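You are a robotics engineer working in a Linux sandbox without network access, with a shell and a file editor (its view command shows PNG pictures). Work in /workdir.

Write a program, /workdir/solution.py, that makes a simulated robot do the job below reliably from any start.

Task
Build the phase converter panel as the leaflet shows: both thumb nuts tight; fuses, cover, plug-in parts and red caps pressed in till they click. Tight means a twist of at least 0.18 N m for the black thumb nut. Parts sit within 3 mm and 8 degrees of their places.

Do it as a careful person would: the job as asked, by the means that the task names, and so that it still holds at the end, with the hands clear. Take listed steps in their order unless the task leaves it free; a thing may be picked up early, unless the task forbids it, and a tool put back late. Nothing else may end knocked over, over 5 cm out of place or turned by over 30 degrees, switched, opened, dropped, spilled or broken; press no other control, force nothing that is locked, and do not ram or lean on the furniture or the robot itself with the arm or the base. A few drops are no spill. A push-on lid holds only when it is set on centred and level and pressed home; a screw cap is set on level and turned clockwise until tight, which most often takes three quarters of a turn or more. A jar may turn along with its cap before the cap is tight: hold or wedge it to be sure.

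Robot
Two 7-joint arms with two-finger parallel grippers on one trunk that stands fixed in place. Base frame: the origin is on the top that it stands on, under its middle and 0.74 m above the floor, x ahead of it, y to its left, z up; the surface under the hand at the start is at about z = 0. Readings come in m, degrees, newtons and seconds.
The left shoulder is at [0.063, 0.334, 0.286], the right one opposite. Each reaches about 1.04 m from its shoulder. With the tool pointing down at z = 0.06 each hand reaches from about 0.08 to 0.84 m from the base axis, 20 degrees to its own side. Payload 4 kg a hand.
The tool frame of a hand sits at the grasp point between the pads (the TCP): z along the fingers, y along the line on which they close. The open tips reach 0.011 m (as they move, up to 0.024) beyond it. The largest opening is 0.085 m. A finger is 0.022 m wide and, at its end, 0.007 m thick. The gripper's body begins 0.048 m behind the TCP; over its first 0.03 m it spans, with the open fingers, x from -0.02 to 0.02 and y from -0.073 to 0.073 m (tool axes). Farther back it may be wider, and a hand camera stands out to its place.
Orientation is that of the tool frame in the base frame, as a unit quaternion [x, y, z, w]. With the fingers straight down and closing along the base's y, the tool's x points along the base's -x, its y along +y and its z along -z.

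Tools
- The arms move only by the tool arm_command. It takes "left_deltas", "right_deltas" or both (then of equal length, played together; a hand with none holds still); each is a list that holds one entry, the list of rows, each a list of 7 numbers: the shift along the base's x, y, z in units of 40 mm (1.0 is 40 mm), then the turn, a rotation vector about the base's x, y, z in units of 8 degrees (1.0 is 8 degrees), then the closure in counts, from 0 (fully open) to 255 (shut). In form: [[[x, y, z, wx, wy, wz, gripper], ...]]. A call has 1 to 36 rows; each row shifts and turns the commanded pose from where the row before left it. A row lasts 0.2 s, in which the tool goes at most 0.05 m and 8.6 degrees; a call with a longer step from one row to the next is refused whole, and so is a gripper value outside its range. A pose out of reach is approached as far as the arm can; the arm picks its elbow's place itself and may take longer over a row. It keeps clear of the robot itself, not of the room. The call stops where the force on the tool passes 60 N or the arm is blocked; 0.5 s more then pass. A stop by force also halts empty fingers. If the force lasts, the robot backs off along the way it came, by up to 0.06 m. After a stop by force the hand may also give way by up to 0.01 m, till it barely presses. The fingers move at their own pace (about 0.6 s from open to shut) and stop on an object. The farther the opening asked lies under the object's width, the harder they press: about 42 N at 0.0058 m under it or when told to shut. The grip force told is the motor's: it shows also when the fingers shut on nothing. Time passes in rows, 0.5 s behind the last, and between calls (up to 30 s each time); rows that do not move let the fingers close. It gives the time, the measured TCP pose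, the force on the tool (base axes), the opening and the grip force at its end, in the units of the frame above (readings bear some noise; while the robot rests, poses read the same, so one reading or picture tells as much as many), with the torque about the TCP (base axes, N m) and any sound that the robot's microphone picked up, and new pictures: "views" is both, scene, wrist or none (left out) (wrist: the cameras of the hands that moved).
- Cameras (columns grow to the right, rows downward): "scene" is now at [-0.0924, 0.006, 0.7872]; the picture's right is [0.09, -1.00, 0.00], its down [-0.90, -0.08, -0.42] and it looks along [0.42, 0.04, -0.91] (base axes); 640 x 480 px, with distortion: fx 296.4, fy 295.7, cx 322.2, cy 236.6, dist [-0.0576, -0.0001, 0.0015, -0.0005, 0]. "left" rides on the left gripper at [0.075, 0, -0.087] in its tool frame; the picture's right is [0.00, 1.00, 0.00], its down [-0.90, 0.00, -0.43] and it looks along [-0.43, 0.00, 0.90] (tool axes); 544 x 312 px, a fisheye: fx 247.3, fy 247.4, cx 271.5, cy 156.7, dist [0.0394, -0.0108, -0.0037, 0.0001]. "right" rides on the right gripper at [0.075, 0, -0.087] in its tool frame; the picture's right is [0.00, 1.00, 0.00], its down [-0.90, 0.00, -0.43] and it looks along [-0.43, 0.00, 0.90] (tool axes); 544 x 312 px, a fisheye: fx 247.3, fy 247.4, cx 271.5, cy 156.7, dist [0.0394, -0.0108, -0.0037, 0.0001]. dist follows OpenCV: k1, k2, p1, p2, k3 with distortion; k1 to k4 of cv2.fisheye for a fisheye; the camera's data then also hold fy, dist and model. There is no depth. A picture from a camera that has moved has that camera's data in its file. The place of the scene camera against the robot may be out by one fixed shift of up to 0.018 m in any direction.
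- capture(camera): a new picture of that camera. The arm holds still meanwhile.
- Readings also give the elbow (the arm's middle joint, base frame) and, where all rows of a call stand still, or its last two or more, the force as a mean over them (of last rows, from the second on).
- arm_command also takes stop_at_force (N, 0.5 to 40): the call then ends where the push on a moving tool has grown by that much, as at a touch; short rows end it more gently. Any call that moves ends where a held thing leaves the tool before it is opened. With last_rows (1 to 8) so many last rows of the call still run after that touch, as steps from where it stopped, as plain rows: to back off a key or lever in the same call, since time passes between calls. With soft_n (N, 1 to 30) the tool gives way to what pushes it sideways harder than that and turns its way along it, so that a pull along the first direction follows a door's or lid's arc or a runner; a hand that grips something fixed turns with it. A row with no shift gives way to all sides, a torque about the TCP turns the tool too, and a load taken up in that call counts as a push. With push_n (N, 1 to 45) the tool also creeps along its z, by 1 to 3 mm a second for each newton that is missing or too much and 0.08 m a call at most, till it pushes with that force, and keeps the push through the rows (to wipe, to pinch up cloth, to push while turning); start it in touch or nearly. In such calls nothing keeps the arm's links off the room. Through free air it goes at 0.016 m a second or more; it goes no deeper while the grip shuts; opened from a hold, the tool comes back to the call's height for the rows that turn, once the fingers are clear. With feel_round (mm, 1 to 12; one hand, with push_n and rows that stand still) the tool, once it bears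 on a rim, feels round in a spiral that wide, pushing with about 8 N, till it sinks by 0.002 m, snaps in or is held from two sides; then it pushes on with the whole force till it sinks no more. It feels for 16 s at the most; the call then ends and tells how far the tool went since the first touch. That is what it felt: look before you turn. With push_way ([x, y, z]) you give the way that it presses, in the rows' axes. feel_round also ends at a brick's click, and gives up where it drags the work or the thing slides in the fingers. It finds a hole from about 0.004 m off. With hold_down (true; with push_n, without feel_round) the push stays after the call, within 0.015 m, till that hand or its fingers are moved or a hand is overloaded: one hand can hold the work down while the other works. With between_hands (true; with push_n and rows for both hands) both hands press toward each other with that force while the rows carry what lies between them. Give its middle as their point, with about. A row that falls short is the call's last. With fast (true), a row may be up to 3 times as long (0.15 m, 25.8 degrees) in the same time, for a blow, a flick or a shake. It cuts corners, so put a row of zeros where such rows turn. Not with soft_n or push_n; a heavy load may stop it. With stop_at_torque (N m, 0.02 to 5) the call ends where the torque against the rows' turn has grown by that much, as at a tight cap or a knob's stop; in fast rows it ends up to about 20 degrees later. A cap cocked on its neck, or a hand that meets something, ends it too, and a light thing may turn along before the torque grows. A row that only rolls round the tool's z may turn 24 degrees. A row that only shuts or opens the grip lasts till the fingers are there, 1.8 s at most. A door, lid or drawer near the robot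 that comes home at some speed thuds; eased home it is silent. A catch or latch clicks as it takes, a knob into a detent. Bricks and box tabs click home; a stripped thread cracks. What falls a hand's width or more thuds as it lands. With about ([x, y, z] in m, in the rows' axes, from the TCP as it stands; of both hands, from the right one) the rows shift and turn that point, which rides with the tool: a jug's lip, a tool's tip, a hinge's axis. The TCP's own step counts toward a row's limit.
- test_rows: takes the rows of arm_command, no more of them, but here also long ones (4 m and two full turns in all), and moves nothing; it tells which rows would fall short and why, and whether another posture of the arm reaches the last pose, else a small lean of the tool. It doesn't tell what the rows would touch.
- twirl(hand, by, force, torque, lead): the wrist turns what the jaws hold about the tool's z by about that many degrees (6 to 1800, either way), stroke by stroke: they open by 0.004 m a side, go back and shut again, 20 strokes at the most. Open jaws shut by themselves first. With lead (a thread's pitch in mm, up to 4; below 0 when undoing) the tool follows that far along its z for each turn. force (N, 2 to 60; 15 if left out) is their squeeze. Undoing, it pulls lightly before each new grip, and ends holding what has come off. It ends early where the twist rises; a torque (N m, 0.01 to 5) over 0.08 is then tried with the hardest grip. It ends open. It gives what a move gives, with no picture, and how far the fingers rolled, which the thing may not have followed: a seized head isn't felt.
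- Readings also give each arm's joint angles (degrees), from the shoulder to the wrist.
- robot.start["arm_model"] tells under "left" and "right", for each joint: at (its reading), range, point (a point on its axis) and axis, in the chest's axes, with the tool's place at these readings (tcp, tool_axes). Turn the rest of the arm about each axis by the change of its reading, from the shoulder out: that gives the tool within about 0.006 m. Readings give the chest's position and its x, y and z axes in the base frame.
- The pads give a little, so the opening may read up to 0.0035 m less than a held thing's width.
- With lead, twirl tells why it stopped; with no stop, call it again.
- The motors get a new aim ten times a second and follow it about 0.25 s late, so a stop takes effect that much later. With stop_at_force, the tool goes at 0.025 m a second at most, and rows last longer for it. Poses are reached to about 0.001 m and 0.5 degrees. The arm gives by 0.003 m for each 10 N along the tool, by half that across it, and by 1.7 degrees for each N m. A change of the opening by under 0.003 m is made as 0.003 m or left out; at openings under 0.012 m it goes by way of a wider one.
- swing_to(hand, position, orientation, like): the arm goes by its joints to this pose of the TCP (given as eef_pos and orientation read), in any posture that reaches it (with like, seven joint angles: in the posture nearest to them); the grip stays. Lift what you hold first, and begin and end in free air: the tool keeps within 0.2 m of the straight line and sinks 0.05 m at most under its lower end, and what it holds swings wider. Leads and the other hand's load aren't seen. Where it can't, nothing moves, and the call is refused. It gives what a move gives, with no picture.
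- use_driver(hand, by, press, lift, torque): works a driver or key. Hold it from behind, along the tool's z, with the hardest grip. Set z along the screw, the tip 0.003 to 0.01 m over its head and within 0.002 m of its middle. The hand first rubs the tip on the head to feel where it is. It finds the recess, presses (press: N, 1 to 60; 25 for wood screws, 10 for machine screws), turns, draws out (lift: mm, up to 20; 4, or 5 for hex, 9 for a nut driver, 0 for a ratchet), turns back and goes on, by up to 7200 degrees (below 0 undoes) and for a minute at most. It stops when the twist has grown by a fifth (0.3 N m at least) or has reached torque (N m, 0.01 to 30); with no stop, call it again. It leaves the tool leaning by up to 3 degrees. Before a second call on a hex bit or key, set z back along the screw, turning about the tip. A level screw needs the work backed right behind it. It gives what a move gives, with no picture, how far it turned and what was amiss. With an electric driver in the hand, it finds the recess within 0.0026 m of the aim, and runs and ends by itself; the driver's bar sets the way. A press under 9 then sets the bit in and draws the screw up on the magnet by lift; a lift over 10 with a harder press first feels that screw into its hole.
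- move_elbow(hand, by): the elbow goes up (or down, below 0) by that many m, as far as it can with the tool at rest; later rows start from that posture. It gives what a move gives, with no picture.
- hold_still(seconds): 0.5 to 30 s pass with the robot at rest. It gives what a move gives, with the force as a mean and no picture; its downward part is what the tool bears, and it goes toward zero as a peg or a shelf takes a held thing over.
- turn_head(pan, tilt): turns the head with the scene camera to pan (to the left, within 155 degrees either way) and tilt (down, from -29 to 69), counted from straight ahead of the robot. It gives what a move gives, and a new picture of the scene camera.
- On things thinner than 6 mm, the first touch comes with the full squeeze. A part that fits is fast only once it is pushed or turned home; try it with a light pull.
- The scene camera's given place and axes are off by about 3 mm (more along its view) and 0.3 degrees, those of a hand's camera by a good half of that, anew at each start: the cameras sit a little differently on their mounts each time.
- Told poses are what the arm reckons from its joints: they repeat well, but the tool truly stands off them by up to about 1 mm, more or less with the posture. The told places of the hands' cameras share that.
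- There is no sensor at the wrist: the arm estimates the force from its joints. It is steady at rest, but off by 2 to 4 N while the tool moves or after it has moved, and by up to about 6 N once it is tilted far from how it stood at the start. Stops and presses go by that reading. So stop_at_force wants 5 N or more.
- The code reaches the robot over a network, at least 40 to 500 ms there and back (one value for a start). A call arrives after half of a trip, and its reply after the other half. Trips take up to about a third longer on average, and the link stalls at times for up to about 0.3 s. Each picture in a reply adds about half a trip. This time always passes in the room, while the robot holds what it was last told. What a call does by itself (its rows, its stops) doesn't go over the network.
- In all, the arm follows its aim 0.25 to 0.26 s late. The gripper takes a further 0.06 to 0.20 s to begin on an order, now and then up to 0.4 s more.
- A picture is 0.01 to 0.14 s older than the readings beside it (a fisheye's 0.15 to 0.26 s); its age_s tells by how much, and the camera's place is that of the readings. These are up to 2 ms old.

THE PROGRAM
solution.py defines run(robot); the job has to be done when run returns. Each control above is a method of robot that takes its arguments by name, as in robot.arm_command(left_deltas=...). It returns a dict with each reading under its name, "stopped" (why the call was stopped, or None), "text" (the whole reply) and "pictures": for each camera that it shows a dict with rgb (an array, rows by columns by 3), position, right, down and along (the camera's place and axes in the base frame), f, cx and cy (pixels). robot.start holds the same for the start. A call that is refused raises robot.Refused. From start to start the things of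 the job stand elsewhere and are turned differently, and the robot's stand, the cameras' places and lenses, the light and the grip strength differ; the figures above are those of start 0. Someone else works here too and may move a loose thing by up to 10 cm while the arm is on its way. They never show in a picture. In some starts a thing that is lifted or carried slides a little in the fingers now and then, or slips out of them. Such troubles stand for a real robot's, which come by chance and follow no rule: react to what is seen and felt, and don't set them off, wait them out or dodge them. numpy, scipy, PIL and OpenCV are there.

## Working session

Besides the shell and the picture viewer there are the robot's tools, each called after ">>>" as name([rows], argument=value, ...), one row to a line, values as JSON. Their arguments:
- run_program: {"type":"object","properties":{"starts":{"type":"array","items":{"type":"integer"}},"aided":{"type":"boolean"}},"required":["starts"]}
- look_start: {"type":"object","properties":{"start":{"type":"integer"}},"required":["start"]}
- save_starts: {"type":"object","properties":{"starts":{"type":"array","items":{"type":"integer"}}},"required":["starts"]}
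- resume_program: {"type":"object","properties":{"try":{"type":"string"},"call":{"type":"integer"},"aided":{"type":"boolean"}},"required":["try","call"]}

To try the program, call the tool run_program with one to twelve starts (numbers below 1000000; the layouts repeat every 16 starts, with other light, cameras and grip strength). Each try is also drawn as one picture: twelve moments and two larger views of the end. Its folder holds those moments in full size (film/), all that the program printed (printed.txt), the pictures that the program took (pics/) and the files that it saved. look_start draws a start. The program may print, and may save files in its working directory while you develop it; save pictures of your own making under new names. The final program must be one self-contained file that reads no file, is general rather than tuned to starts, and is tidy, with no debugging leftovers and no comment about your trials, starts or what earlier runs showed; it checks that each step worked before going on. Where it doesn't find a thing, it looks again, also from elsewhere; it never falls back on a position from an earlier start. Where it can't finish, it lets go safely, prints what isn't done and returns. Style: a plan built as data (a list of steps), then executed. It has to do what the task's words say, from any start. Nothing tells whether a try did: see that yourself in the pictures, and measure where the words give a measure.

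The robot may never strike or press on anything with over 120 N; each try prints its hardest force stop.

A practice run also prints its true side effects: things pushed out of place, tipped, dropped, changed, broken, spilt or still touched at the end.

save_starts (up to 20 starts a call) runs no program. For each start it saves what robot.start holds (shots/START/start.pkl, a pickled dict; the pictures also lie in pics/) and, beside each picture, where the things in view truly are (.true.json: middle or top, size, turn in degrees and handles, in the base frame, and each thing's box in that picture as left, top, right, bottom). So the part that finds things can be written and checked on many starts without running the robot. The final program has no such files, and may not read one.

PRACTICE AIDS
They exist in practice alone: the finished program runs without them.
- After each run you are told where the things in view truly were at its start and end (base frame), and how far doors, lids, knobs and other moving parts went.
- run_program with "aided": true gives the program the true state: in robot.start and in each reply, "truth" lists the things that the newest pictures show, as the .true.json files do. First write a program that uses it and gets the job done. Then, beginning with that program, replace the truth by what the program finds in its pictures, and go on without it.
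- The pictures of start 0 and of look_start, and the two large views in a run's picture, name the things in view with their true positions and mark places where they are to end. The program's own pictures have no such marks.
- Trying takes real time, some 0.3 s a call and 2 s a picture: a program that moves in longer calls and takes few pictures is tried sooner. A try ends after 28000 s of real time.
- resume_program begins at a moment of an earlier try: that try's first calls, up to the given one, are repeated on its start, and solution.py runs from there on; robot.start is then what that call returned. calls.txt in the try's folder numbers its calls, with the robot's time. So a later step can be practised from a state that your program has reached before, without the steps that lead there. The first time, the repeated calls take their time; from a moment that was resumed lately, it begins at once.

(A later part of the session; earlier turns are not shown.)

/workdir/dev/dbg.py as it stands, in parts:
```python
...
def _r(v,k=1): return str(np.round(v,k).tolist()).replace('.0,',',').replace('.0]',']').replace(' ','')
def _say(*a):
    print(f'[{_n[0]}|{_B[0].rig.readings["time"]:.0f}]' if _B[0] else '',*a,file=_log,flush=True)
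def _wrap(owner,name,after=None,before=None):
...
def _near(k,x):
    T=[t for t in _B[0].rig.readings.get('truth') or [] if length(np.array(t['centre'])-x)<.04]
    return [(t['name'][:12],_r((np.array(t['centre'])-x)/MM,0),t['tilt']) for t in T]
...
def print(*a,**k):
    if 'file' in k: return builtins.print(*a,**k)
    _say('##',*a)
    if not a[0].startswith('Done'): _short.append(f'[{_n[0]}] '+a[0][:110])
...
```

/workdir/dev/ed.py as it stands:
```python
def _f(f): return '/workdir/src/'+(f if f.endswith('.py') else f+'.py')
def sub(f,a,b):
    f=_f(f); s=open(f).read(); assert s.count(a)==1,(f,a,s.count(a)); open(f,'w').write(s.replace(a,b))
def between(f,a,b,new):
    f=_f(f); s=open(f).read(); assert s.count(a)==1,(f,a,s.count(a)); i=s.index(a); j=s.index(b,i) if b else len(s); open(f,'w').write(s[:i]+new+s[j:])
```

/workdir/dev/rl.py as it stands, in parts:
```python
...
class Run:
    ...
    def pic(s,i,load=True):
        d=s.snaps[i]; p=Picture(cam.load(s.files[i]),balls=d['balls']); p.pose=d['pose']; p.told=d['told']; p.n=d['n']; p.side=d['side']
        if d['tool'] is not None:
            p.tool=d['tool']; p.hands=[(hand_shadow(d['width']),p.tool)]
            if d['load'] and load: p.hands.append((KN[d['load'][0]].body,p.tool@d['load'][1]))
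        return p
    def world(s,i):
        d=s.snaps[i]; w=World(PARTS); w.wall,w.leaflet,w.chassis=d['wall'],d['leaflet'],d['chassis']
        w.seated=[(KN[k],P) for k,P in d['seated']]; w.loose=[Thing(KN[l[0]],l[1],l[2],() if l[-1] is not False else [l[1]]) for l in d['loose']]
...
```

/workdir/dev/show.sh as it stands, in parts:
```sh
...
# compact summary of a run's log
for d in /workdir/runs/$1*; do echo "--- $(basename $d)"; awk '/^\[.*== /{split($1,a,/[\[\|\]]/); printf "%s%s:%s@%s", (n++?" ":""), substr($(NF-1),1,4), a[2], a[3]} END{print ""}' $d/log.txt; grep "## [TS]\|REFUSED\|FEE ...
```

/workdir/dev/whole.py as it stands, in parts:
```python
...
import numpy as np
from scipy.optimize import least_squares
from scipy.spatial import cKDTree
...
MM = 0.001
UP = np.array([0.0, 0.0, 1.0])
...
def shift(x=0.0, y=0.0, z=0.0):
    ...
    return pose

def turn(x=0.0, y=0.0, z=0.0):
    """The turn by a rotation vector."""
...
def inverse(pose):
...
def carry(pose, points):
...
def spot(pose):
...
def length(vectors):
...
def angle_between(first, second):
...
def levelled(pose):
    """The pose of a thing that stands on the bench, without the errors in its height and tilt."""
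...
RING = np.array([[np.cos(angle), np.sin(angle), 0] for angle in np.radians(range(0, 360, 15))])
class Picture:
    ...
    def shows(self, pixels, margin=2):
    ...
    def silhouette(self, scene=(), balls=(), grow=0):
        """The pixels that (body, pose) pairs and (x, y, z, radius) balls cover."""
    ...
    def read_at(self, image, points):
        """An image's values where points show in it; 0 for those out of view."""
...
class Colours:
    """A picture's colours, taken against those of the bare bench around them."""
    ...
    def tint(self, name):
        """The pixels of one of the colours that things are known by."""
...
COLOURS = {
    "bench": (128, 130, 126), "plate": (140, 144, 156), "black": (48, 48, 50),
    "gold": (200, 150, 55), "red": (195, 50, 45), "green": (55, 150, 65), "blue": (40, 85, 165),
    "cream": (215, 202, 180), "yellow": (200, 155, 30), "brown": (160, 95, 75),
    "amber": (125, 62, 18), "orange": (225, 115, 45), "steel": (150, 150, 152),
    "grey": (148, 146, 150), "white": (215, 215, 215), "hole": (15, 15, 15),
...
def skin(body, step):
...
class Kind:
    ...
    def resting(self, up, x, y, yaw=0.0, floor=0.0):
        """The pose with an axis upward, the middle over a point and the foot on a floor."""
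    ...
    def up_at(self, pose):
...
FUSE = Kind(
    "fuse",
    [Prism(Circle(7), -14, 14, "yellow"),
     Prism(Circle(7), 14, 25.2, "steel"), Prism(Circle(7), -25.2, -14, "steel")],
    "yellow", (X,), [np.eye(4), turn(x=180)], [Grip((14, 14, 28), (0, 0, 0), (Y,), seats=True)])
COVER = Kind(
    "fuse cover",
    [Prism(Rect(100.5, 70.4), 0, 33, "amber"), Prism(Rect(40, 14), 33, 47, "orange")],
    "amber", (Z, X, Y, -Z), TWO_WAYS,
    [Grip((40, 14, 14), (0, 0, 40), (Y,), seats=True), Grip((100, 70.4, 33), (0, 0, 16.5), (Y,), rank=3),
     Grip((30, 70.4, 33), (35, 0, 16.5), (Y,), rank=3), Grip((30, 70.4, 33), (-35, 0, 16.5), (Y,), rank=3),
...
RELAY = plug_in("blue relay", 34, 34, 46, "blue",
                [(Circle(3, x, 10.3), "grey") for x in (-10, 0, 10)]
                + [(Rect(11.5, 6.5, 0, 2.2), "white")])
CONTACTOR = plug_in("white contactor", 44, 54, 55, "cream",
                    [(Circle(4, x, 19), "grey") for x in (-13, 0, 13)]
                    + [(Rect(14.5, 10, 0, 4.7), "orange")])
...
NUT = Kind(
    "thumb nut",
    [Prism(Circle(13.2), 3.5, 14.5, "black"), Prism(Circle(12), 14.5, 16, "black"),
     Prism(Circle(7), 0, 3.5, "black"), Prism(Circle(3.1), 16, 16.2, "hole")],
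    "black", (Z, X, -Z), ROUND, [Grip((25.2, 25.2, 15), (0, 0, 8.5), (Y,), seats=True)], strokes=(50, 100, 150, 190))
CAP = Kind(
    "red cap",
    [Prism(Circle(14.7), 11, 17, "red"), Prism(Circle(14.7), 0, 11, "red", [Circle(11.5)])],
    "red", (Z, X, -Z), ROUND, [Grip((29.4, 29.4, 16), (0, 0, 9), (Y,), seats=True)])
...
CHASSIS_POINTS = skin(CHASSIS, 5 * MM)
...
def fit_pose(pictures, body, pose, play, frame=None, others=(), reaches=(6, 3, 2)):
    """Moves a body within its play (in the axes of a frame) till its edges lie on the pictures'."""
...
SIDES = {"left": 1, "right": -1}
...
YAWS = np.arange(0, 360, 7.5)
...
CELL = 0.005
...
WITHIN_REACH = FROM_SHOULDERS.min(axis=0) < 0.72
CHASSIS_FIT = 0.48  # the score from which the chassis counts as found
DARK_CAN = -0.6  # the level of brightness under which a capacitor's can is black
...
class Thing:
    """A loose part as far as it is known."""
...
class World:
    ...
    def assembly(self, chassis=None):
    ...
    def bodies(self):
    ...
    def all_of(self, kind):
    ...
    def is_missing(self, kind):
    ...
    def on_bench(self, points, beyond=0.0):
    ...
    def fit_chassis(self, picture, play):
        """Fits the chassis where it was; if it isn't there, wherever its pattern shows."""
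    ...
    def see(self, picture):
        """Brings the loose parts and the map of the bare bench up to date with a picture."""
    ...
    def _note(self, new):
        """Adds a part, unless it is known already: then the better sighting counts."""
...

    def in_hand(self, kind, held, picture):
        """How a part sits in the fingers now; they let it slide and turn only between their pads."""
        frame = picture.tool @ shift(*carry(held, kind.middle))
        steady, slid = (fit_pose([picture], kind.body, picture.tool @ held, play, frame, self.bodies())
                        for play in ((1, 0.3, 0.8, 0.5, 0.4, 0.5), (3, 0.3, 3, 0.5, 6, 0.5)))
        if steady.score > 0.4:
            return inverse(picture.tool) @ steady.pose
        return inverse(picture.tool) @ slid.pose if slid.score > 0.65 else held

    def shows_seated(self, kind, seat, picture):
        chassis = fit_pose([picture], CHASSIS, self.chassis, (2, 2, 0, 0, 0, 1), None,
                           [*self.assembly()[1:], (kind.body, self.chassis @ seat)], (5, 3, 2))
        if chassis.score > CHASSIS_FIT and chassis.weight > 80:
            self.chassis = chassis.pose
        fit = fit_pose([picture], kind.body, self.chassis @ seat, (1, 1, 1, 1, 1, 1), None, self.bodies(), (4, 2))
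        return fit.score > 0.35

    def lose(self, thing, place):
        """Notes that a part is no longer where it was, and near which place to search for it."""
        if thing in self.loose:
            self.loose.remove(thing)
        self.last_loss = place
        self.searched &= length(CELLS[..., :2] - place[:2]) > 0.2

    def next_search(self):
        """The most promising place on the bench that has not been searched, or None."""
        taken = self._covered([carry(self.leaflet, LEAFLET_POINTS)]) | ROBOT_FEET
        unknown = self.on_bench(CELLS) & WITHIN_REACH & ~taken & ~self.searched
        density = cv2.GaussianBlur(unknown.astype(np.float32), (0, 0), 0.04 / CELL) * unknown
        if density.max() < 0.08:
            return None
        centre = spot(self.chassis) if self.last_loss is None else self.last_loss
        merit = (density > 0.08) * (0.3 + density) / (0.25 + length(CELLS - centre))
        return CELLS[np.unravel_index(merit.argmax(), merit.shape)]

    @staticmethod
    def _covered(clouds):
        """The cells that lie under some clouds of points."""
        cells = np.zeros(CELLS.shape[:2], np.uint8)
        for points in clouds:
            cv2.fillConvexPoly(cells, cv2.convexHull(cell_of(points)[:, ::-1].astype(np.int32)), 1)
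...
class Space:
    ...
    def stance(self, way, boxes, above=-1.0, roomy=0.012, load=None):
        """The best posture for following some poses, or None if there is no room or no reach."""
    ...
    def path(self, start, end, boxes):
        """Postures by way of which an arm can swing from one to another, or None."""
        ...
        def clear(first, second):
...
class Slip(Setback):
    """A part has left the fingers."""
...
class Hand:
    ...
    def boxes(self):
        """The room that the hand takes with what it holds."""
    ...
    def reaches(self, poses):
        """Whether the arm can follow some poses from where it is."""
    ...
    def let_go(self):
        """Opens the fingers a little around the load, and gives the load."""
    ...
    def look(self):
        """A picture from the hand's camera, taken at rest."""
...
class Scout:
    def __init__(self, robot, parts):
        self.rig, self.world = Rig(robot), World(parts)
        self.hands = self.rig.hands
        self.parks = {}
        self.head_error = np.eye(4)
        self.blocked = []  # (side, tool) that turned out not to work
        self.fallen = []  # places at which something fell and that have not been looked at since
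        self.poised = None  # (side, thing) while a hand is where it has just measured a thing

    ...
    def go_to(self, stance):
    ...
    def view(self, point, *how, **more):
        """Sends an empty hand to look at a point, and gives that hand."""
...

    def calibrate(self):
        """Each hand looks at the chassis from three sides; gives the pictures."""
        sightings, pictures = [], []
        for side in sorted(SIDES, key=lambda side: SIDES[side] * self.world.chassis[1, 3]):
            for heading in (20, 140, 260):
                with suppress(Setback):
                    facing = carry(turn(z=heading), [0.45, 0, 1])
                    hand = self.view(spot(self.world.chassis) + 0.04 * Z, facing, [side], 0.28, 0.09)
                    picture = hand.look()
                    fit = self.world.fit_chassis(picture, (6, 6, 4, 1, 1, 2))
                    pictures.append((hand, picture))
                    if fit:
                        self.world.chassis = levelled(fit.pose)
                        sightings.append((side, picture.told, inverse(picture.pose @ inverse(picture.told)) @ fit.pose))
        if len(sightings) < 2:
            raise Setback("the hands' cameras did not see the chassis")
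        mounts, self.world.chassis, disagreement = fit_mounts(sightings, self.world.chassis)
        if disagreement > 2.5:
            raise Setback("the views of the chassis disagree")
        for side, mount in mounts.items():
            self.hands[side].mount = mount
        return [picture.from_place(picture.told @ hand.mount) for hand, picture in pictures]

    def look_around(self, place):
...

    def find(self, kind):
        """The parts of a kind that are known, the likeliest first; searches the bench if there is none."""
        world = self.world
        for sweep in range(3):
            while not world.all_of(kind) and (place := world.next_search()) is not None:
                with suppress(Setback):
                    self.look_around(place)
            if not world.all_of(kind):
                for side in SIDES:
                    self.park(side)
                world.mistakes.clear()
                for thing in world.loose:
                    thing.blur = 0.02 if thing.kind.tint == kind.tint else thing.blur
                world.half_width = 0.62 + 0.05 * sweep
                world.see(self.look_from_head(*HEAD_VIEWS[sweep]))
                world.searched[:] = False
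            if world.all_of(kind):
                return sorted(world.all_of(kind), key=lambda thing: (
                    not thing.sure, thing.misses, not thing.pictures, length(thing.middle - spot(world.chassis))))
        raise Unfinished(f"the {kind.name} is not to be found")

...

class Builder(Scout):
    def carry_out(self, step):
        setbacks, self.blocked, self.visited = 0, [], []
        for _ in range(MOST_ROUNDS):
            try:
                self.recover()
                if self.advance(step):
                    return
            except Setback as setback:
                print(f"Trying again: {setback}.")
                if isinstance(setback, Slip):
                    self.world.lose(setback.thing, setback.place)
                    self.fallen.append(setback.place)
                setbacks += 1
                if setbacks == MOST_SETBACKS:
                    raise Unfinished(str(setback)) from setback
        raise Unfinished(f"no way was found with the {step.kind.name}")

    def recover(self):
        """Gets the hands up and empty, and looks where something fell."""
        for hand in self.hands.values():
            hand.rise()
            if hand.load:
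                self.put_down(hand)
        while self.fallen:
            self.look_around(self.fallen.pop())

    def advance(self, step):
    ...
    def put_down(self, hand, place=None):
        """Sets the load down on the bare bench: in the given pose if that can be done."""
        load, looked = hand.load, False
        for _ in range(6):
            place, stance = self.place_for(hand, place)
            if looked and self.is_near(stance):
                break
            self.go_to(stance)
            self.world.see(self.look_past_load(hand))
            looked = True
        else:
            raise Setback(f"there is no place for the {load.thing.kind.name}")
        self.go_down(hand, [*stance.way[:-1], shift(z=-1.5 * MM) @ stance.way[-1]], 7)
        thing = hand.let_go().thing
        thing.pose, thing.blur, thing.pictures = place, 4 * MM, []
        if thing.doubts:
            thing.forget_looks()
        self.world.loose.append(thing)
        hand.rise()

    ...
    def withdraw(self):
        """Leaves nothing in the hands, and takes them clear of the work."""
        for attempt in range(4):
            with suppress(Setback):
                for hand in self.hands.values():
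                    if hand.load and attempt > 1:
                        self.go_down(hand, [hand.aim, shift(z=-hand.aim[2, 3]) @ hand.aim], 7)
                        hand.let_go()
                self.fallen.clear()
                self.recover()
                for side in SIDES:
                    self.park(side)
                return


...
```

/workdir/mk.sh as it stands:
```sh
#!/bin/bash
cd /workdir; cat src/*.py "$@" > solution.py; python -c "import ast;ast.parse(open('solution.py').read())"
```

```bash
cd /workdir; grep -B3 -A5 "left the tool" runs/0{17,20,21}*/log.txt | cut -c10-190 | grep -v "plan \|path" | sed 's/\/log.txt//' | cut -c1-165
```

```text
start2-[474|1552]  travel right [231,-10,176] lean 0 q [62,17,0,113,0,50,-26] cost 0.0
start2-[475|1556] ## Trying again: the right hand did not get where it was sent.
start2-[475|1556]  travel right [390,20,127] lean 0 q [47,34,-0,95,-0,51,107] cost 0.0
start2:[476|1562]    ! swing_to stopped (right hand): the held thing left the tool; the commanded pose is now the measured one None 
start2-[476|1562] ## Trying again: the thumb nut slipped out of the fingers.
start2-[476|1562]  search [363,26,154]
start2-[476|1562]  travel right [347,36,190] lean 22 q [66,29,-0,95,-25,61,110] cost 7.4
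start2-[479|1567]  search [265,85,0]
start2-[479|1567]  travel right [281,76,190] lean 22 q [47,30,-0,93,24,64,-115] cost 8.7

start8-[277|693]   down False d[-0.6,-0.1,-0.2] r[-0.1,0.1,0] F 2.5
start8-[279|696]   took 54.7 55.0
start8-[279|696]  travel right [545,-280,130] lean 0 q [6,35,0,93,0,52,96] cost 0.0
start8:[280|703]    ! swing_to stopped (right hand): the held thing left the tool; the commanded pose is now the measured one None 
start8-[280|703] ## Trying again: the white contactor slipped out of the fingers.
start8-[280|703]  search [516,-291,133]
start8-[280|703]  travel right [500,-282,190] lean 22 q [17,17,-0,115,-28,36,69] cost 7.4
start8-[283|708]   see +white con [518,-286,22] up[1, 0, 0] z38
start8-[283|708]  travel right [542,-271,151] lean 0 q [7,33,0,92,-0,55,-23] cost 7.6

start22-[195|514]   measure True blue rela [359,-221,17] up[1, 0, 0] z32 moved [0.8,0.4,0] best 0.93/88 of 7 doubts 0 [('blue start r', '[0,-0,-0]', 90)]
start22-[199|526]   down False d[0.7,-0.5,0] r[-0,-0.1,-0.2] F 2.5
start22:[201|529]    ! arm_command stopped in row 5 (left hand): the held thing left the tool; the commanded pose is now the measured one None 
start22-[201|529] ## Trying again: the blue relay slipped out of the fingers.
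start22-[202|531]  search [423,-180,127]
start22-[202|531]  travel left [439,-171,190] lean 22 q [-43,55,0,45,-21,87,110] cost 7.3
start22-[205|536]   see +blue rela [380,-142,17] up[1, 0, 0] z131
start22-[205|536]  travel left [319,-107,129] lean 20 q [-67,29,0,108,25,28,123] cost 7.3

start26-[302|699]   measure True white con [419,-72,21] up[1, 0, 0] z98 moved [-1.2,0.9,-0.6] best 0.95/86 of 7 doubts 0 [('white contac', '[0,-0,1]', 90)]
start26-[306|708]   down False d[-0.4,0.2,-0.5] r[0.2,-0.2,-0.3] F 0.2
start26:[308|710]    ! arm_command stopped in row 4 (left hand): the held thing left the tool; the commanded pose is now the measured one None 
start26-[308|710] ## Trying again: the white contactor slipped out of the fingers.
start26-[309|712]  search [418,-72,130]
start26-[309|712]  travel left [402,-63,190] lean 22 q [-54,23,0,105,17,33,-37] cost 7.3
start26-[312|716]   see +white con [412,-91,22] up[1, 0, 0] z90
start26-[312|716]  travel left [412,-21,134] lean 20 q [-35,30,0,106,-29,36,-103] cost 6.5

start26-[414|936]   measure True start cap [387,378,43] up[0, 0, 1] z-160 moved [1.1,0.9,0.1] best 0.86/123 of 9 doubts 0 [('start capaci', '[-0,-0,1]', 0)]
start26-[418|944]   down False d[-0.3,-0.5,0.3] r[0.1,-0,-0.1] F -0.3
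start26:[420|946]    ! arm_command stopped in row 4 (left hand): the held thing left the tool; the commanded pose is now the measured one None 
start26-[420|946] ## Trying again: the start capacitor slipped out of the fingers.
start26-[421|948]  search [387,378,170]
start26-[421|948]  travel left [396,362,190] lean 22 q [-10,22,0,107,18,66,-140] cost 7.3
start26-[424|951]   see +run capac [387,374,43] up[0, 0, 1] z116
start26-[424|951]  search [335,225,0]

start32-[383|820]   measure True white con [445,-25,21] up[1, 0, 0] z-120 moved [-3.9,-6.9,-0.2] best 0.97/110 of 15 doubts 0 [('white contac', '[-0,-1,1]', 90)]
start32-[387|828]   down False d[-0.2,0.4,-0.3] r[-0.1,-0.2,0.1] F 2.6
start32:[389|831]    ! arm_command stopped in row 4 (left hand): the held thing left the tool; the commanded pose is now the measured one None 
start32-[389|831] ## Trying again: the white contactor slipped out of the fingers.
start32-[390|832]  search [407,-90,124]
start32-[390|832]  travel left [407,-72,190] lean 22 q [-39,27,0,98,-25,43,67] cost 7.6
start32-[395|840]   see +white con [443,-28,22] up[1, 0, 0] z-117

start39-[160|387]   took 14.0 14.0
start39-[160|387]  travel left [277,-92,189] lean 0 q [-63,29,0,91,-0,60,-153] cost 0.0
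start39:[162|391]    ! swing_to stopped (left hand): the held thing left the tool; the commanded pose is now the measured one thud 
start39-[162|391] ## Trying again: the fuse cover slipped out of the fingers.
start39-[162|391]  search [594,211,225]
start39-[162|391]  travel left [594,230,190] lean 22 q [2,37,0,80,-24,66,102] cost 7.5
start39-[165|396]   see +fuse cove [616,216,24] up[0, 0, 1] z144
```

```bash
cd /workdir/dev; python - <<'EOF'
from ed import *
between('h_world','    def in_hand(self','    def shows_seated','''    def in_hand(self, kind, held, picture):
        """How a part sits in the fingers now; they let it slide and turn only between their pads."""
        def fitted(x=0, z=0, play=(1, 0.3, 0.8, 0.5, 0.4, 0.5)):
            slid = shift(x * MM, 0, z * MM) @ held
            frame = picture.tool @ shift(*carry(slid, kind.middle))
            return fit_pose([picture], kind.body, picture.tool @ slid, play, frame, self.bodies())

        fit = fitted()
        if fit.score < 0.75:
            others = [fitted(x, z) for x in (-10, -5, 0, 5, 10) for z in (0, 4, 8)]
            others += [fitted(play=(3, 0.3, 3, 0.5, 6, 0.5))] * (fit.score < 0.4)
            best = max(others, key=lambda other: other.score)
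            if best.score > max(0.6, fit.score + max(0.15, 8 / (best.weight + 1))):
                fit = best
        return inverse(picture.tool) @ fit.pose if fit.score > 0.4 else held

    def see_on_chassis(self, kind, pictures):
        """Searches pictures from several sides for a part that lies on the chassis, at any slant."""
        patches = [self._unexplained(picture, kind.tint) for picture in pictures]

        def votes(points):
            return sum(picture.read_at(patch, points) * 1.0 for picture, patch in zip(pictures, patches)) ** 2

        space, mark = carry(self.chassis, OVER_CHASSIS), skin(kind.mark[:1], 5 * MM)
        density = gaussian_filter(votes(space), np.sqrt(kind.mark_size) / 4 / CELL)
        centre = shift(*space[np.unravel_index(density.argmax(), density.shape)])
        starts = [centre @ slant @ kind.resting(up, 0, 0, yaw) for slant in SLANTS for up in kind.ups
                  for yaw in (YAWS[:1] if kind.round and abs(up[2]) else YAWS[::2])]
        starts = [shift(*spot(centre) - carry(start, mark.mean(axis=0))) @ start for start in starts]
        starts.sort(key=lambda start: -votes(carry(start, mark)).mean())
        best = max((fit_pose(pictures, kind.body, start, (6, 6, 6, 10, 10, 10), shift(*carry(start, kind.middle)),
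                             self.bodies(), (8, 5, 3, 2)) for start in starts[:30]), key=lambda fit: fit.evidence)
        if best.score > kind.good_fit and best.weight > 20:
            self._note(Thing(kind, best.pose, 3 * MM))

    def _unexplained(self, picture, tint):
        """The pixels of a colour that nothing known accounts for."""
        in_view = picture.shows(picture.pixels) & ~picture.silhouette(picture.hands, picture.balls, grow=2)
        colours = Colours(picture, in_view & self.on_bench(picture.ground) & ~picture.silhouette(self.assembly()))
        alike = [([prism for prism in body if length(np.subtract(COLOURS[prism.colour], COLOURS[tint])) < 60], pose)
                 for body, pose in self.bodies()]
        return colours.tint(tint) & in_view & ~picture.silhouette(alike, grow=1)

''')
sub('h_world','CHASSIS_FIT = 0.48','''OVER_CHASSIS = np.moveaxis(np.mgrid[-0.19:0.19:CELL, -0.125:0.125:CELL, 0.01:0.14:CELL], 0, -1)
SLANTS = [np.eye(4)] + [turn(*24 * way) for way in RING[::3]]
CHASSIS_FIT = 0.48''')
sub('a_base','from scipy.optimize','from scipy.ndimage import gaussian_filter\nfrom scipy.optimize')
between('l_scout','    def calibrate(self)','        if len(sightings) < 2','''    def look_over_chassis(self, sides):
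        """Has the chassis looked at from three sides; yields each hand and its picture."""
        for heading in (20, 140, 260):
            with suppress(Setback):
                facing = carry(turn(z=heading), [0.45, 0, 1])
                hand = self.view(spot(self.world.chassis) + 0.04 * Z, facing, sides, 0.28, 0.09)
                yield hand, hand.look()

    def calibrate(self):
        """Finds how each hand's camera sits from its pictures of the chassis, and gives these."""
        sightings, pictures = [], []
        for side in sorted(SIDES, key=lambda side: SIDES[side] * self.world.chassis[1, 3]):
            for hand, picture in self.look_over_chassis([side]):
                fit = self.world.fit_chassis(picture, (6, 6, 4, 1, 1, 2))
                pictures.append((hand, picture))
                if fit:
                    self.world.chassis = levelled(fit.pose)
                    sightings.append((side, picture.told, inverse(picture.pose @ inverse(picture.told)) @ fit.pose))
''')
sub('l_scout','''    def find(self, kind):''','''    def search_chassis(self, kind):
        pictures = [picture for _, picture in self.look_over_chassis(SIDES)]
        for picture in pictures:
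            self.world.see(picture)
        if len(pictures) > 1 and self.world.is_missing(kind):
            self.world.see_on_chassis(kind, pictures)

    def find(self, kind):''')
sub('l_scout','''            if not world.all_of(kind):
                for side in SIDES:''','''            if not world.all_of(kind):
                self.search_chassis(kind)
            if not world.all_of(kind):
                for side in SIDES:''')
sub('l_scout','''        self.fallen = []  # places at which something fell and that have not been looked at since
''','''        self.slips = []  # those that have not been looked into yet
''')
sub('m_builder','self.fallen.append(setback.place)','self.slips.append(setback)')
sub('m_builder','''        while self.fallen:
            self.look_around(self.fallen.pop())
''','''        while self.slips:
            slip = self.slips.pop()
            with suppress(Setback):
                self.look_around(slip.place)
            near = length(carry(self.world.chassis, CHASSIS_POINTS)[:, :2] - slip.place[:2]).min() < 0.1
            if near and self.world.is_missing(slip.thing.kind):
                self.search_chassis(slip.thing.kind)
''')
sub('m_builder','self.fallen.clear()','self.slips.clear()')
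sub('m_builder','shift(z=-1.5 * MM) @ stance.way[-1]], 7)','shift(z=-4 * MM) @ stance.way[-1]], 7)')
sub('m_builder','''class Builder(Scout):
''','''class Builder(Scout):
    def __init__(self, robot, parts):
        super().__init__(robot, parts)
        self.visited = []  # (side, tool) at which a hand has looked at a part in order to take it
        self.slips = []  # those that have not been looked into yet

''')
sub('l_scout','''        self.slips = []  # those that have not been looked into yet
''','')
EOF
cat > drop.py <<'EOF'


# ---- drop test ----
import random as _random
_rng=_random.Random(); _dropped=set(); _cur=[None]
_lu=Builder.line_up
def _line_up(s,hand,seat):
    way=_lu(s,hand,seat); step=_cur[0]
    if step.words not in _dropped and _rng.random()<0.55:
        _dropped.add(step.words)
        for _ in range(20):
            xy=carry(s.world.chassis,[_rng.uniform(-.14,.14),_rng.uniform(-.08,.08),0]); T=shift(*(xy-spot(hand.pose))*[1,1,0]+[0,0,0.005])@hand.pose@turn(z=_rng.uniform(-25,25))
            sp=s.space(hand.side)
            if all(sp.stance([T],hand.boxes()) for T in (T,)) and hand.reaches([T]) and sp.path(hand.posture,sp.stance([T],hand.boxes()).posture,hand.boxes()):
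                s.go_to(sp.stance([T],hand.boxes())); break
        load=hand.let_go(); _say('## DROP',load.thing.kind.name,_r(carry(inverse(s.world.chassis),spot(hand.pose))/MM,0))
        raise Slip(load.thing,spot(hand.pose))
    _dropped.add(step.words)
    return way
Builder.line_up=_line_up
_co=Builder.carry_out
def _carry(s,step):
    _cur[0]=step
    if step.kind is NUT: step.fasten=leave_standing
    try: _co(s,step)
    except Unfinished as e: print('GAVE UP',step.words,e); s.withdraw()
Builder.carry_out=_carry
MOST_SETBACKS=6
def _soc(r,m,w,k,P):
    b=max(_fits[m:],key=lambda f:f.evidence); x=carry(b.pose,k.middle)
    _say('## ONCHASSIS',k.name,'%.2f/%.0f'%(b.score,b.weight),_r(carry(inverse(w.chassis),x)/MM,0),'tilt %.0f'%angle_between(b.pose[:3,:3]@k.up_at(b.pose),UP),_near(k,x))
_wrap(World,'see_on_chassis',_soc,lambda *a:len(_fits))
EOF
cd ..; ./mk.sh dev/dbg.py dev/drop.py; cd dev; python - <<'EOF'
from rl import *
import time
R=Run(21,37); w=R.world(9); P=[R.pic(i) for i in range(2,9) if R.snaps[i]['side']!='scene'][-3:]
for k in (FUSE,RELAY,NUT,CONTACTOR,CAP,COVER):
    t=time.time(); n=len(w.loose); w.see_on_chassis(k,P); print(k.name,len(w.loose)-n,round(time.time()-t,1))
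EOF
```

```text
fuse 0 1.1
blue relay 0 1.7
thumb nut 0 1.1
white contactor 0 2.1
red cap 0 1.2
fuse cover 0 2.1
```

>>> run_program(starts=[35,40,43,47], aided=true)

```text
start 35: the program ran to its end; ended at 10448 s after 4145 calls; force stops 0; side effects: none; picture: runs/022_start35/film.png
truly, at the start (base frame, m): panel chassis middle [0.298, 0.017, 0.056], turned -91.0 degrees; run capacitor middle [0.101, 0.187, 0.044], turned 75.0 degrees; start capacitor middle [0.488, 0.156, 0.044], turned 160.0 degrees; run capacitor middle [0.489, 0.289, 0.044], turned -146.0 degrees; brown clamp strap middle [0.291, 0.356, 0.016], turned -80.0 degrees; red terminal cap middle [0.441, 0.005, 0.009], turned 12.0 degrees; red terminal cap middle [0.147, 0.112, 0.009], turned -31.0 degrees; red terminal cap middle [0.449, 0.455, 0.009], turned -180.0 degrees; black thumb nut middle [0.507, -0.342, 0.008], turned -116.0 degrees; black thumb nut middle [0.506, 0.0, 0.008], turned -115.0 degrees; white contactor middle [0.376, -0.197, 0.022], turned -63.0 degrees; blue start relay middle [0.174, -0.236, 0.017], turned 95.0 degrees; green terminal block middle [0.423, -0.313, 0.01], turned -119.0 degrees; cartridge fuse middle [0.481, -0.104, 0.007], turned 124.0 degrees; cartridge fuse middle [0.559, -0.251, 0.007], turned 166.0 degrees; cartridge fuse middle [0.357, -0.314, 0.007], turned -6.0 degrees
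truly, at the end (base frame, m): panel chassis middle [0.298, 0.017, 0.056], turned -91.0 degrees; run capacitor middle [0.345, 0.069, 0.074], turned 29.0 degrees; start capacitor middle [0.344, 0.017, 0.074], turned 165.0 degrees; run capacitor middle [0.344, -0.035, 0.074], turned -4.0 degrees; brown clamp strap middle [0.344, 0.017, 0.1], turned -91.0 degrees; red terminal cap middle [0.299, 0.086, 0.039], turned -53.0 degrees; red terminal cap middle [0.345, 0.069, 0.114], turned 74.0 degrees; red terminal cap middle [0.344, 0.017, 0.114], turned -47.0 degrees; black thumb nut middle [0.345, 0.121, 0.118], turned 54.0 degrees; black thumb nut middle [0.505, -0.022, 0.008], turned -59.0 degrees; white contactor middle [0.26, 0.13, 0.061], turned -91.0 degrees; blue start relay middle [0.258, 0.065, 0.057], turned -91.0 degrees; green terminal block middle [0.311, -0.008, 0.045], turned -157.0 degrees; cartridge fuse middle [0.31, -0.158, 0.007], turned -113.0 degrees; cartridge fuse middle [0.257, -0.026, 0.05], turned -91.0 degrees; cartridge fuse middle [0.259, 0.006, 0.05], turned 89.0 degrees
seated 11, 1354 pictures, 8094s real, cpu 990s
[39] Trying again: the fuse slipped out of the fingers.
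[132] Trying again: no hand can get at the fuse.
[136] Trying again: no hand can get at the fuse.
[138] Trying again: no hand can get at the fuse.
[140] Trying again: no hand can get at the fuse.
[142] Trying again: no hand can get at the fuse.
[144] Trying again: no hand can get at the fuse.
[144] GAVE UP
[183] Trying again: the fuse cover slipped out of the fingers.
[1977] GAVE UP
[2021] Trying again: the green terminal block slipped out of the fingers.
[3365] GAVE UP
[3509] Trying again: the white contactor slipped out of the fingers.
[3730] Trying again: the start capacitor does not go into its place.
[3842] Trying again: the thumb nut does not go into its place.
[4047] Trying again: no hand can get a view of the place.
[4047] Trying again: no hand can get a view of the place.
[4047] Trying again: no hand can get a view of the place.
[4047] Trying again: no hand can get a view of the place.
[4047] Trying again: no hand can get a view of the place.
[4047] Trying again: no hand can get a view of the place.
[4047] GAVE UP
[4065] Trying again: the red cap slipped out of the fingers.
[4132] Trying again: no hand can get at the red cap.
[4134] Trying again: no hand can get at the red cap.
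[4136] Trying again: no hand can get at the red cap.
[4138] Trying again: no hand can get at the red cap.
[4140] Trying again: no hand can get at the red cap.
[4142] Trying again: no hand can get at the red cap.
[4142] GAVE UP

start 40: the program ran to its end; ended at 3833 s after 1746 calls; force stops 0; side effects: none; picture: runs/022_start40/film.png
truly, at the start (base frame, m): panel chassis middle [0.322, -0.001, 0.056], turned -89.0 degrees; run capacitor middle [0.539, 0.387, 0.044], turned 123.0 degrees; start capacitor middle [0.512, 0.197, 0.044], turned -24.0 degrees; run capacitor middle [0.347, 0.442, 0.044], turned -90.0 degrees; brown clamp strap middle [0.328, 0.286, 0.016], turned -82.0 degrees; red terminal cap middle [0.057, 0.136, 0.009], turned -26.0 degrees; red terminal cap middle [0.203, 0.055, 0.009], turned -96.0 degrees; red terminal cap middle [0.467, 0.291, 0.009], turned -21.0 degrees; black thumb nut middle [0.471, -0.145, 0.008], turned 176.0 degrees; black thumb nut middle [0.447, -0.207, 0.008], turned 14.0 degrees; white contactor middle [0.474, -0.487, 0.022], turned -8.0 degrees; blue start relay middle [0.498, -0.041, 0.017], turned -22.0 degrees; green terminal block middle [0.41, -0.302, 0.01], turned 147.0 degrees; cartridge fuse middle [0.14, 0.013, 0.007], turned 166.0 degrees; cartridge fuse middle [0.367, -0.214, 0.007], turned 30.0 degrees; cartridge fuse middle [0.327, -0.352, 0.007], turned -116.0 degrees
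truly, at the end (base frame, m): panel chassis middle [0.318, -0.002, 0.056], turned -91.0 degrees; run capacitor middle [0.543, 0.034, 0.02], turned 180.0 degrees; start capacitor middle [0.537, 0.202, 0.02], turned 180.0 degrees; run capacitor middle [0.364, 0.048, 0.074], turned 37.0 degrees; brown clamp strap middle [0.364, -0.003, 0.1], turned -91.0 degrees; red terminal cap middle [0.364, -0.002, 0.113], turned -103.0 degrees; red terminal cap middle [0.364, 0.048, 0.114], turned 127.0 degrees; red terminal cap middle [0.364, -0.057, 0.113], turned 111.0 degrees; black thumb nut middle [0.366, 0.101, 0.118], turned 98.0 degrees; black thumb nut middle [0.362, -0.107, 0.118], turned -131.0 degrees; white contactor middle [0.28, 0.11, 0.061], turned -91.0 degrees; blue start relay middle [0.279, 0.047, 0.056], turned -92.0 degrees; green terminal block middle [0.276, -0.126, 0.047], turned -91.0 degrees; cartridge fuse middle [0.295, 0.074, 0.037], turned -91.0 degrees; orange fuse cover middle [0.277, -0.046, 0.054], turned 89.0 degrees; brass thumb nut middle [0.195, -0.713, 0.007], turned 90.0 degrees
seated 13, 281 pictures, 3444s real, cpu 456s
[62] Trying again: the fuse slipped out of the fingers.
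[142] Trying again: no hand can get at the fuse.
[147] Trying again: no hand can get at the fuse.
[149] Trying again: no hand can get at the fuse.
[151] Trying again: no hand can get at the fuse.
[153] Trying again: no hand can get at the fuse.
[155] Trying again: no hand can get at the fuse.
[155] GAVE UP
[175] Trying again: the fuse cover slipped out of the fingers.
[302] Trying again: the green terminal block slipped out of the fingers.
[453] Trying again: the blue relay slipped out of the fingers.
[579] Trying again: the white contactor slipped out of the fingers.
[686] Trying again: the start capacitor slipped out of the fingers.
[863] Trying again: no hand can get at the start capacitor.
[867] Trying again: no hand can get at the start capacitor.
[874] Trying again: no hand can get at the start capacitor.
[881] Trying again: no hand can get at the start capacitor.
[888] Trying again: no hand can get at the start capacitor.
[888] GAVE UP
[898] Trying again: the run capacitor slipped out of the fingers.
[910] Trying again: the run capacitor slipped out of the fingers.
[964] Trying again: the run capacitor slipped out of the fingers.
[981] Trying again: the run capacitor slipped out of the fingers.
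[1500] GAVE UP
[1567] Trying again: the thumb nut does not go into its place.
[1656] Trying again: the red cap is not fast in its place.

start 43: the program ran to its end; ended at 8700 s after 3171 calls; force stops 0; side effects: none; picture: runs/022_start43/film.png
truly, at the start (base frame, m): panel chassis middle [0.252, -0.062, 0.056], turned -90.0 degrees; run capacitor middle [0.387, 0.22, 0.044], turned 4.0 degrees; start capacitor middle [0.325, 0.292, 0.044], turned -110.0 degrees; run capacitor middle [0.425, 0.043, 0.044], turned -8.0 degrees; brown clamp strap middle [0.191, 0.254, 0.016], turned -68.0 degrees; red terminal cap middle [0.424, 0.419, 0.009], turned -81.0 degrees; red terminal cap middle [0.405, 0.312, 0.009], turned 109.0 degrees; red terminal cap middle [0.3, 0.145, 0.009], turned -126.0 degrees; black thumb nut middle [0.37, -0.245, 0.008], turned -81.0 degrees; black thumb nut middle [0.386, -0.086, 0.008], turned 109.0 degrees; white contactor middle [0.555, -0.429, 0.022], turned 50.0 degrees; blue start relay middle [0.3, -0.451, 0.017], turned -91.0 degrees; green terminal block middle [0.306, -0.265, 0.01], turned -128.0 degrees; cartridge fuse middle [0.481, -0.351, 0.007], turned -100.0 degrees; cartridge fuse middle [0.403, -0.309, 0.007], turned 42.0 degrees; cartridge fuse middle [0.3, -0.351, 0.007], turned -34.0 degrees
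truly, at the end (base frame, m): panel chassis middle [0.252, -0.062, 0.056], turned -90.0 degrees; run capacitor middle [0.387, 0.22, 0.044], turned 4.0 degrees; start capacitor middle [0.297, -0.062, 0.074], turned 65.0 degrees; run capacitor middle [0.415, 0.111, 0.044], turned 139.0 degrees; brown clamp strap middle [0.265, -0.17, 0.057], turned -124.0 degrees; red terminal cap middle [0.297, -0.026, 0.053], turned 123.0 degrees; red terminal cap middle [0.345, -0.397, 0.009], turned -179.0 degrees; red terminal cap middle [0.241, 0.004, 0.045], turned 81.0 degrees; black thumb nut middle [0.297, -0.166, 0.104], turned 164.0 degrees; black thumb nut middle [0.299, 0.042, 0.118], turned 90.0 degrees; white contactor middle [0.555, -0.429, 0.022], turned 50.0 degrees; blue start relay middle [0.212, -0.013, 0.056], turned -90.0 degrees; green terminal block middle [0.296, -0.115, 0.05], turned 33.0 degrees; cartridge fuse middle [0.301, 0.0, 0.045], turned -149.0 degrees; orange fuse cover middle [0.212, -0.106, 0.054], turned -91.0 degrees; red hose plug middle [0.19, 0.604, 0.007], turned -137.0 degrees
0] Trying again: no hand can get at the fuse.
[132] Trying again: no hand can get at the fuse.
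[132] GAVE UP
[249] Trying again: the green terminal block slipped out of the fingers.
[849] GAVE UP
[881] Trying again: the blue relay slipped out of the fingers.
[1076] GAVE UP
[1110] Trying again: the run capacitor does not go into its place.
[1151] Trying again: the run capacitor does not go into its place.
[1194] Trying again: the run capacitor does not go into its place.
[1235] Trying again: the run capacitor does not go into its place.
[1277] Trying again: the run capacitor does not go into its place.
[1322] Trying again: the run capacitor does not go into its place.
[1322] GAVE UP
[1349] Trying again: the start capacitor slipped out of the fingers.
[1394] Trying again: the run capacitor slipped out of the fingers.
[1439] Trying again: the run capacitor does not go into its place.
[1482] Trying again: the run capacitor does not go into its place.
[1525] Trying again: the run capacitor does not go into its place.
[1568] Trying again: the run capacitor does not go into its place.
[1611] Trying again: the run capacitor does not go into its place.
[1611] GAVE UP
[1641] Trying again: the clamp strap slipped out of the fingers.
[2502] GAVE UP
[2539] Trying again: the thumb nut slipped out of the fingers.
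[2551] Trying again: the thumb nut slipped out of the fingers.
[2597] Trying again: the red cap is not fast in its place.
[2621] Trying again: the red cap is not fast in its place.
[2645] Trying again: the red cap is not fast in its place.
[2869] Trying again: the fingers met something on their way to the red cap.
[2906] Trying again: no hand can get at the red cap.
[2913] Trying again: no hand can get at the red cap.
[2913] GAVE UP
[2919] Trying again: no hand can get at the red cap.
[2933] Trying again: the fingers met something on their way to the red cap.
[2960] Trying again: no hand can get at the red cap.
[2970] Trying again: no hand can get at the red cap.
[2985] Trying again: no hand can get at the red cap.
[3000] Trying again: no hand can get at the red cap.
[3000] GAVE UP
[3058] Trying again: the fingers met something on their way to the red cap.
[3068] Trying again: the fingers met something on their way to the red cap.
[3151] Trying again: the red cap slipped out of the fingers.
[3163] Trying again: no hand can get at the red cap.
[3165] Trying again: no hand can get at the red cap.
[3167] Trying again: no hand can get at the red cap.
[3167] GAVE UP

start 47: the program ran to its end; ended at 7248 s after 2998 calls; force stops 0; side effects: pc boot0 on the floor; pc fuse1 on the floor; picture: runs/022_start47/film.png
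truly, at the start (base frame, m): panel chassis middle [0.242, 0.079, 0.056], turned 15.0 degrees; run capacitor middle [0.412, 0.274, 0.044], turned 71.0 degrees; start capacitor middle [0.458, 0.519, 0.044], turned 101.0 degrees; run capacitor middle [0.49, 0.338, 0.044], turned 120.0 degrees; brown clamp strap middle [0.292, 0.449, 0.016], turned -73.0 degrees; red terminal cap middle [0.598, 0.388, 0.009], turned 116.0 degrees; red terminal cap middle [0.135, 0.252, 0.009], turned 74.0 degrees; red terminal cap middle [0.46, 0.429, 0.009], turned 1.0 degrees; black thumb nut middle [0.364, -0.22, 0.008], turned 49.0 degrees; black thumb nut middle [0.498, -0.088, 0.008], turned -132.0 degrees; white contactor middle [0.063, -0.126, 0.022], turned -155.0 degrees; blue start relay middle [0.372, -0.385, 0.017], turned -71.0 degrees; green terminal block middle [0.436, -0.111, 0.01], turned 159.0 degrees; cartridge fuse middle [0.163, -0.1, 0.007], turned 24.0 degrees; cartridge fuse middle [0.338, -0.147, 0.007], turned 62.0 degrees; cartridge fuse middle [0.103, -0.237, 0.007], turned 3.0 degrees
truly, at the end (base frame, m): panel chassis middle [0.242, 0.08, 0.056], turned 15.0 degrees; run capacitor middle [0.273, 0.151, 0.062], turned 0.0 degrees; start capacitor middle [0.231, 0.125, 0.074], turned 107.0 degrees; run capacitor middle [0.18, 0.111, 0.074], turned 135.0 degrees; brown clamp strap middle [0.231, 0.125, 0.1], turned -165.0 degrees; red terminal cap middle [-0.494, 0.35, -0.72], turned -84.0 degrees; red terminal cap middle [0.18, 0.111, 0.114], turned 163.0 degrees; red terminal cap middle [0.234, 0.125, 0.126], turned 52.0 degrees; black thumb nut middle [0.331, 0.151, 0.118], turned 51.0 degrees; black thumb nut middle [0.13, 0.097, 0.118],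 turned 78.0 degrees; white contactor middle [0.063, -0.126, 0.022], turned -155.0 degrees; blue start relay middle [0.206, 0.029, 0.056], turned 15.0 degrees; green terminal block middle [0.373, 0.073, 0.047], turned 15.0 degrees; orange fuse cover middle [0.295, 0.052, 0.054], turned 15.0 degrees; brass foot plate middle [0.08, -0.67, 0.008], turned -90.0 degrees; brass thumb nut middle [0.195, -0.669, 0.007], turned 90.0 degrees
seated 11, 689 pictures, 6108s real, cpu 739s
[61] Trying again: the fuse slipped out of the fingers.
[310] Trying again: no hand can get at the fuse.
[312] Trying again: no hand can get at the fuse.
[314] Trying again: no hand can get at the fuse.
[316] Trying again: no hand can get at the fuse.
[318] Trying again: no hand can get at the fuse.
[320] Trying again: no hand can get at the fuse.
[320] GAVE UP
[351] Trying again: the fuse cover slipped out of the fingers.
[464] Trying again: the blue relay slipped out of the fingers.
[533] Trying again: the blue relay slipped out of the fingers.
[566] Trying again: the blue relay slipped out of the fingers.
[591] Trying again: the blue relay slipped out of the fingers.
[765] GAVE UP
[785] Trying again: the run capacitor slipped out of the fingers.
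[831] Trying again: no hand can get at the run capacitor.
[833] Trying again: no hand can get at the run capacitor.
[835] Trying again: no hand can get at the run capacitor.
[837] Trying again: no hand can get at the run capacitor.
[839] Trying again: no hand can get at the run capacitor.
[841] Trying again: no hand can get at the run capacitor.
[841] GAVE UP
[860] Trying again: the clamp strap slipped out of the fingers.
[988] Trying again: the red cap slipped out of the fingers.
[1050] Trying again: the red cap is not fast in its place.
[1083] Trying again: the red cap slipped out of the fingers.
[1365] Trying again: the red cap slipped out of the fingers.
[1403] Trying again: the red cap does not go into its place.
[1584] Trying again: the red cap is not fast in its place.
[1584] GAVE UP
[1605] Trying again: the red cap slipped out of the fingers.
[2994] GAVE UP
```

```bash
cd /workdir; for d in runs/022*; do echo "--- $(basename $d)"; grep "## DROP\|## ONCH\|GAVE UP\|## Done" $d/log.txt | sed 's/## //' | awk '/DROP/{p=1;n=0} p&&(!/ONCH/||n++<1){print} /Done|GAVE/{p=0}' | cut -c1-125; done
```

```text
--- 022_start35
[39|122] DROP fuse [116,48,161]
[65|177] Done: press in the first fuse.
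[183|436] DROP fuse cover [-66,77,193]
[193|466] ONCHASSIS fuse cover 0.18/398 [40,120,144] tilt 21 []
[1977|4891] GAVE UP press on the fuse cover no way was found with the fuse cover
[2021|4994] DROP green terminal block [57,61,170]
[2031|5027] ONCHASSIS green terminal block 0.42/223 [16,14,50] tilt 39 [('panel chassi', '[-14,16,6]', 0), ('green termin', '
[3365|8436] GAVE UP plug in the terminal block the green terminal block is not to be found
[3509|8742] DROP white contactor [103,-32,176]
[3519|8777] ONCHASSIS white contactor 0.35/241 [44,-35,43] tilt 28 [('cartridge fu', '[-5,0,7]', 0), ('cartridge fu', '[-4,32
[3678|9133] Done: plug in the contactor.
[4065|10080] DROP red cap [-69,0,181]
[4075|10114] ONCHASSIS red cap 0.64/128 [-70,1,40] tilt 31 [('red terminal', '[-1,-0,-1]', 0)]
[4104|10199] Done: press on the first red cap.
--- 022_start40
[62|166] DROP fuse [-72,30,162]
[72|200] ONCHASSIS fuse 0.73/94 [-78,-25,38] tilt 25 [('cartridge fu', '[0,-0,-1]', 171)]
[99|255] Done: press in the first fuse.
[175|405] DROP fuse cover [-28,72,193]
[185|435] ONCHASSIS fuse cover 0.16/268 [14,131,141] tilt 18 []
[262|623] Done: press on the fuse cover.
[302|707] DROP green terminal block [-93,77,170]
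[385|892] Done: plug in the terminal block.
[453|1064] DROP blue relay [-50,19,172]
[541|1238] Done: plug in the relay.
[686|1523] DROP start capacitor [-102,36,204]
[697|1565] ONCHASSIS start capacitor 0.66/17 [32,-22,32] tilt 32 [('cartridge fu', '[-18,21,18]', 0), ('cartridge fu', '[-18,
[888|2168] GAVE UP stand the start capacitor in its ring no hand can get at the start capacitor
[981|2362] DROP run capacitor [-41,-34,204]
[991|2393] ONCHASSIS run capacitor 0.73/11 [66,-21,33] tilt 28 [('cartridge fu', '[-19,22,17]', 0)]
[1500|3442] GAVE UP stand the second run capacitor in its ring no way was found with the run capacitor
--- 022_start43
[40|130] DROP fuse [-43,56,161]
[50|164] ONCHASSIS fuse 0.69/101 [-52,55,45] tilt 29 [('cartridge fu', '[-1,1,0]', 146)]
[96|275] Done: press in the first fuse.
[249|648] DROP green terminal block [58,28,171]
[259|683] ONCHASSIS green terminal block 0.49/241 [59,53,47] tilt 20 [('green termin', '[-5,7,3]', 21)]
[849|2242] GAVE UP plug in the terminal block the green terminal block is not to be found
[1349|3304] DROP start capacitor [125,78,205]
[1359|3337] ONCHASSIS start capacitor 0.89/255 [126,78,74] tilt 0 [('start capaci', '[-0,0,0]', 0)]
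[1377|3364] Done: stand the start capacitor in its ring.
[1394|3389] DROP run capacitor [-121,69,204]
[1404|3423] ONCHASSIS run capacitor 0.51/202 [-121,69,73] tilt 0 [('run capacito', '[-1,-0,1]', 0)]
[1611|3977] GAVE UP stand the second run capacitor in its ring the run capacitor does not go into its place
[1641|4042] DROP clamp strap [49,24,169]
[1651|4074] ONCHASSIS clamp strap 0.40/686 [48,54,85] tilt 30 [('green termin', '[-9,-4,-35]', 18)]
[2502|6462] GAVE UP lay the strap over the capacitors the clamp strap is not to be found
[2539|6538] DROP thumb nut [4,54,180]
[2574|6593] Done: screw the second thumb nut tight.
[3151|8581] DROP red cap [131,1,181]
[3161|8615] ONCHASSIS red cap 0.77/180 [-66,-11,45] tilt 14 [('red terminal', '[-0,-0,-0]', 86), ('blue start r', '[-29,-17,1
[3167|8681] GAVE UP press on the third red cap no hand can get at the red cap
--- 022_start47
[61|160] DROP fuse [-110,52,161]
[71|190] ONCHASSIS fuse 0.10/31 [-194,-126,11] tilt 26 []
[110|268] Done: press in the second fuse.
[533|1273] DROP blue relay [5,-70,174]
[624|1477] Done: plug in the relay.
[785|1656] DROP run capacitor [36,1,204]
[808|1698] Done: stand the first run capacitor in its ring.
[860|1831] DROP clamp strap [19,-28,168]
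[889|1898] Done: lay the strap over the capacitors.
[988|2075] DROP red cap [17,-80,182]
[1584|3303] GAVE UP press on the second red cap the red cap is not fast in its place
[1605|3426] DROP red cap [-106,71,182]
[1794|4015] ONCHASSIS red cap 0.46/195 [3,47,128] tilt 31 [('brown clamp ', '[-2,-1,-28]', 0), ('red terminal', '[1,-1,-2]', 
[2994|7248] GAVE UP press on the third red cap the red cap is not to be found
```

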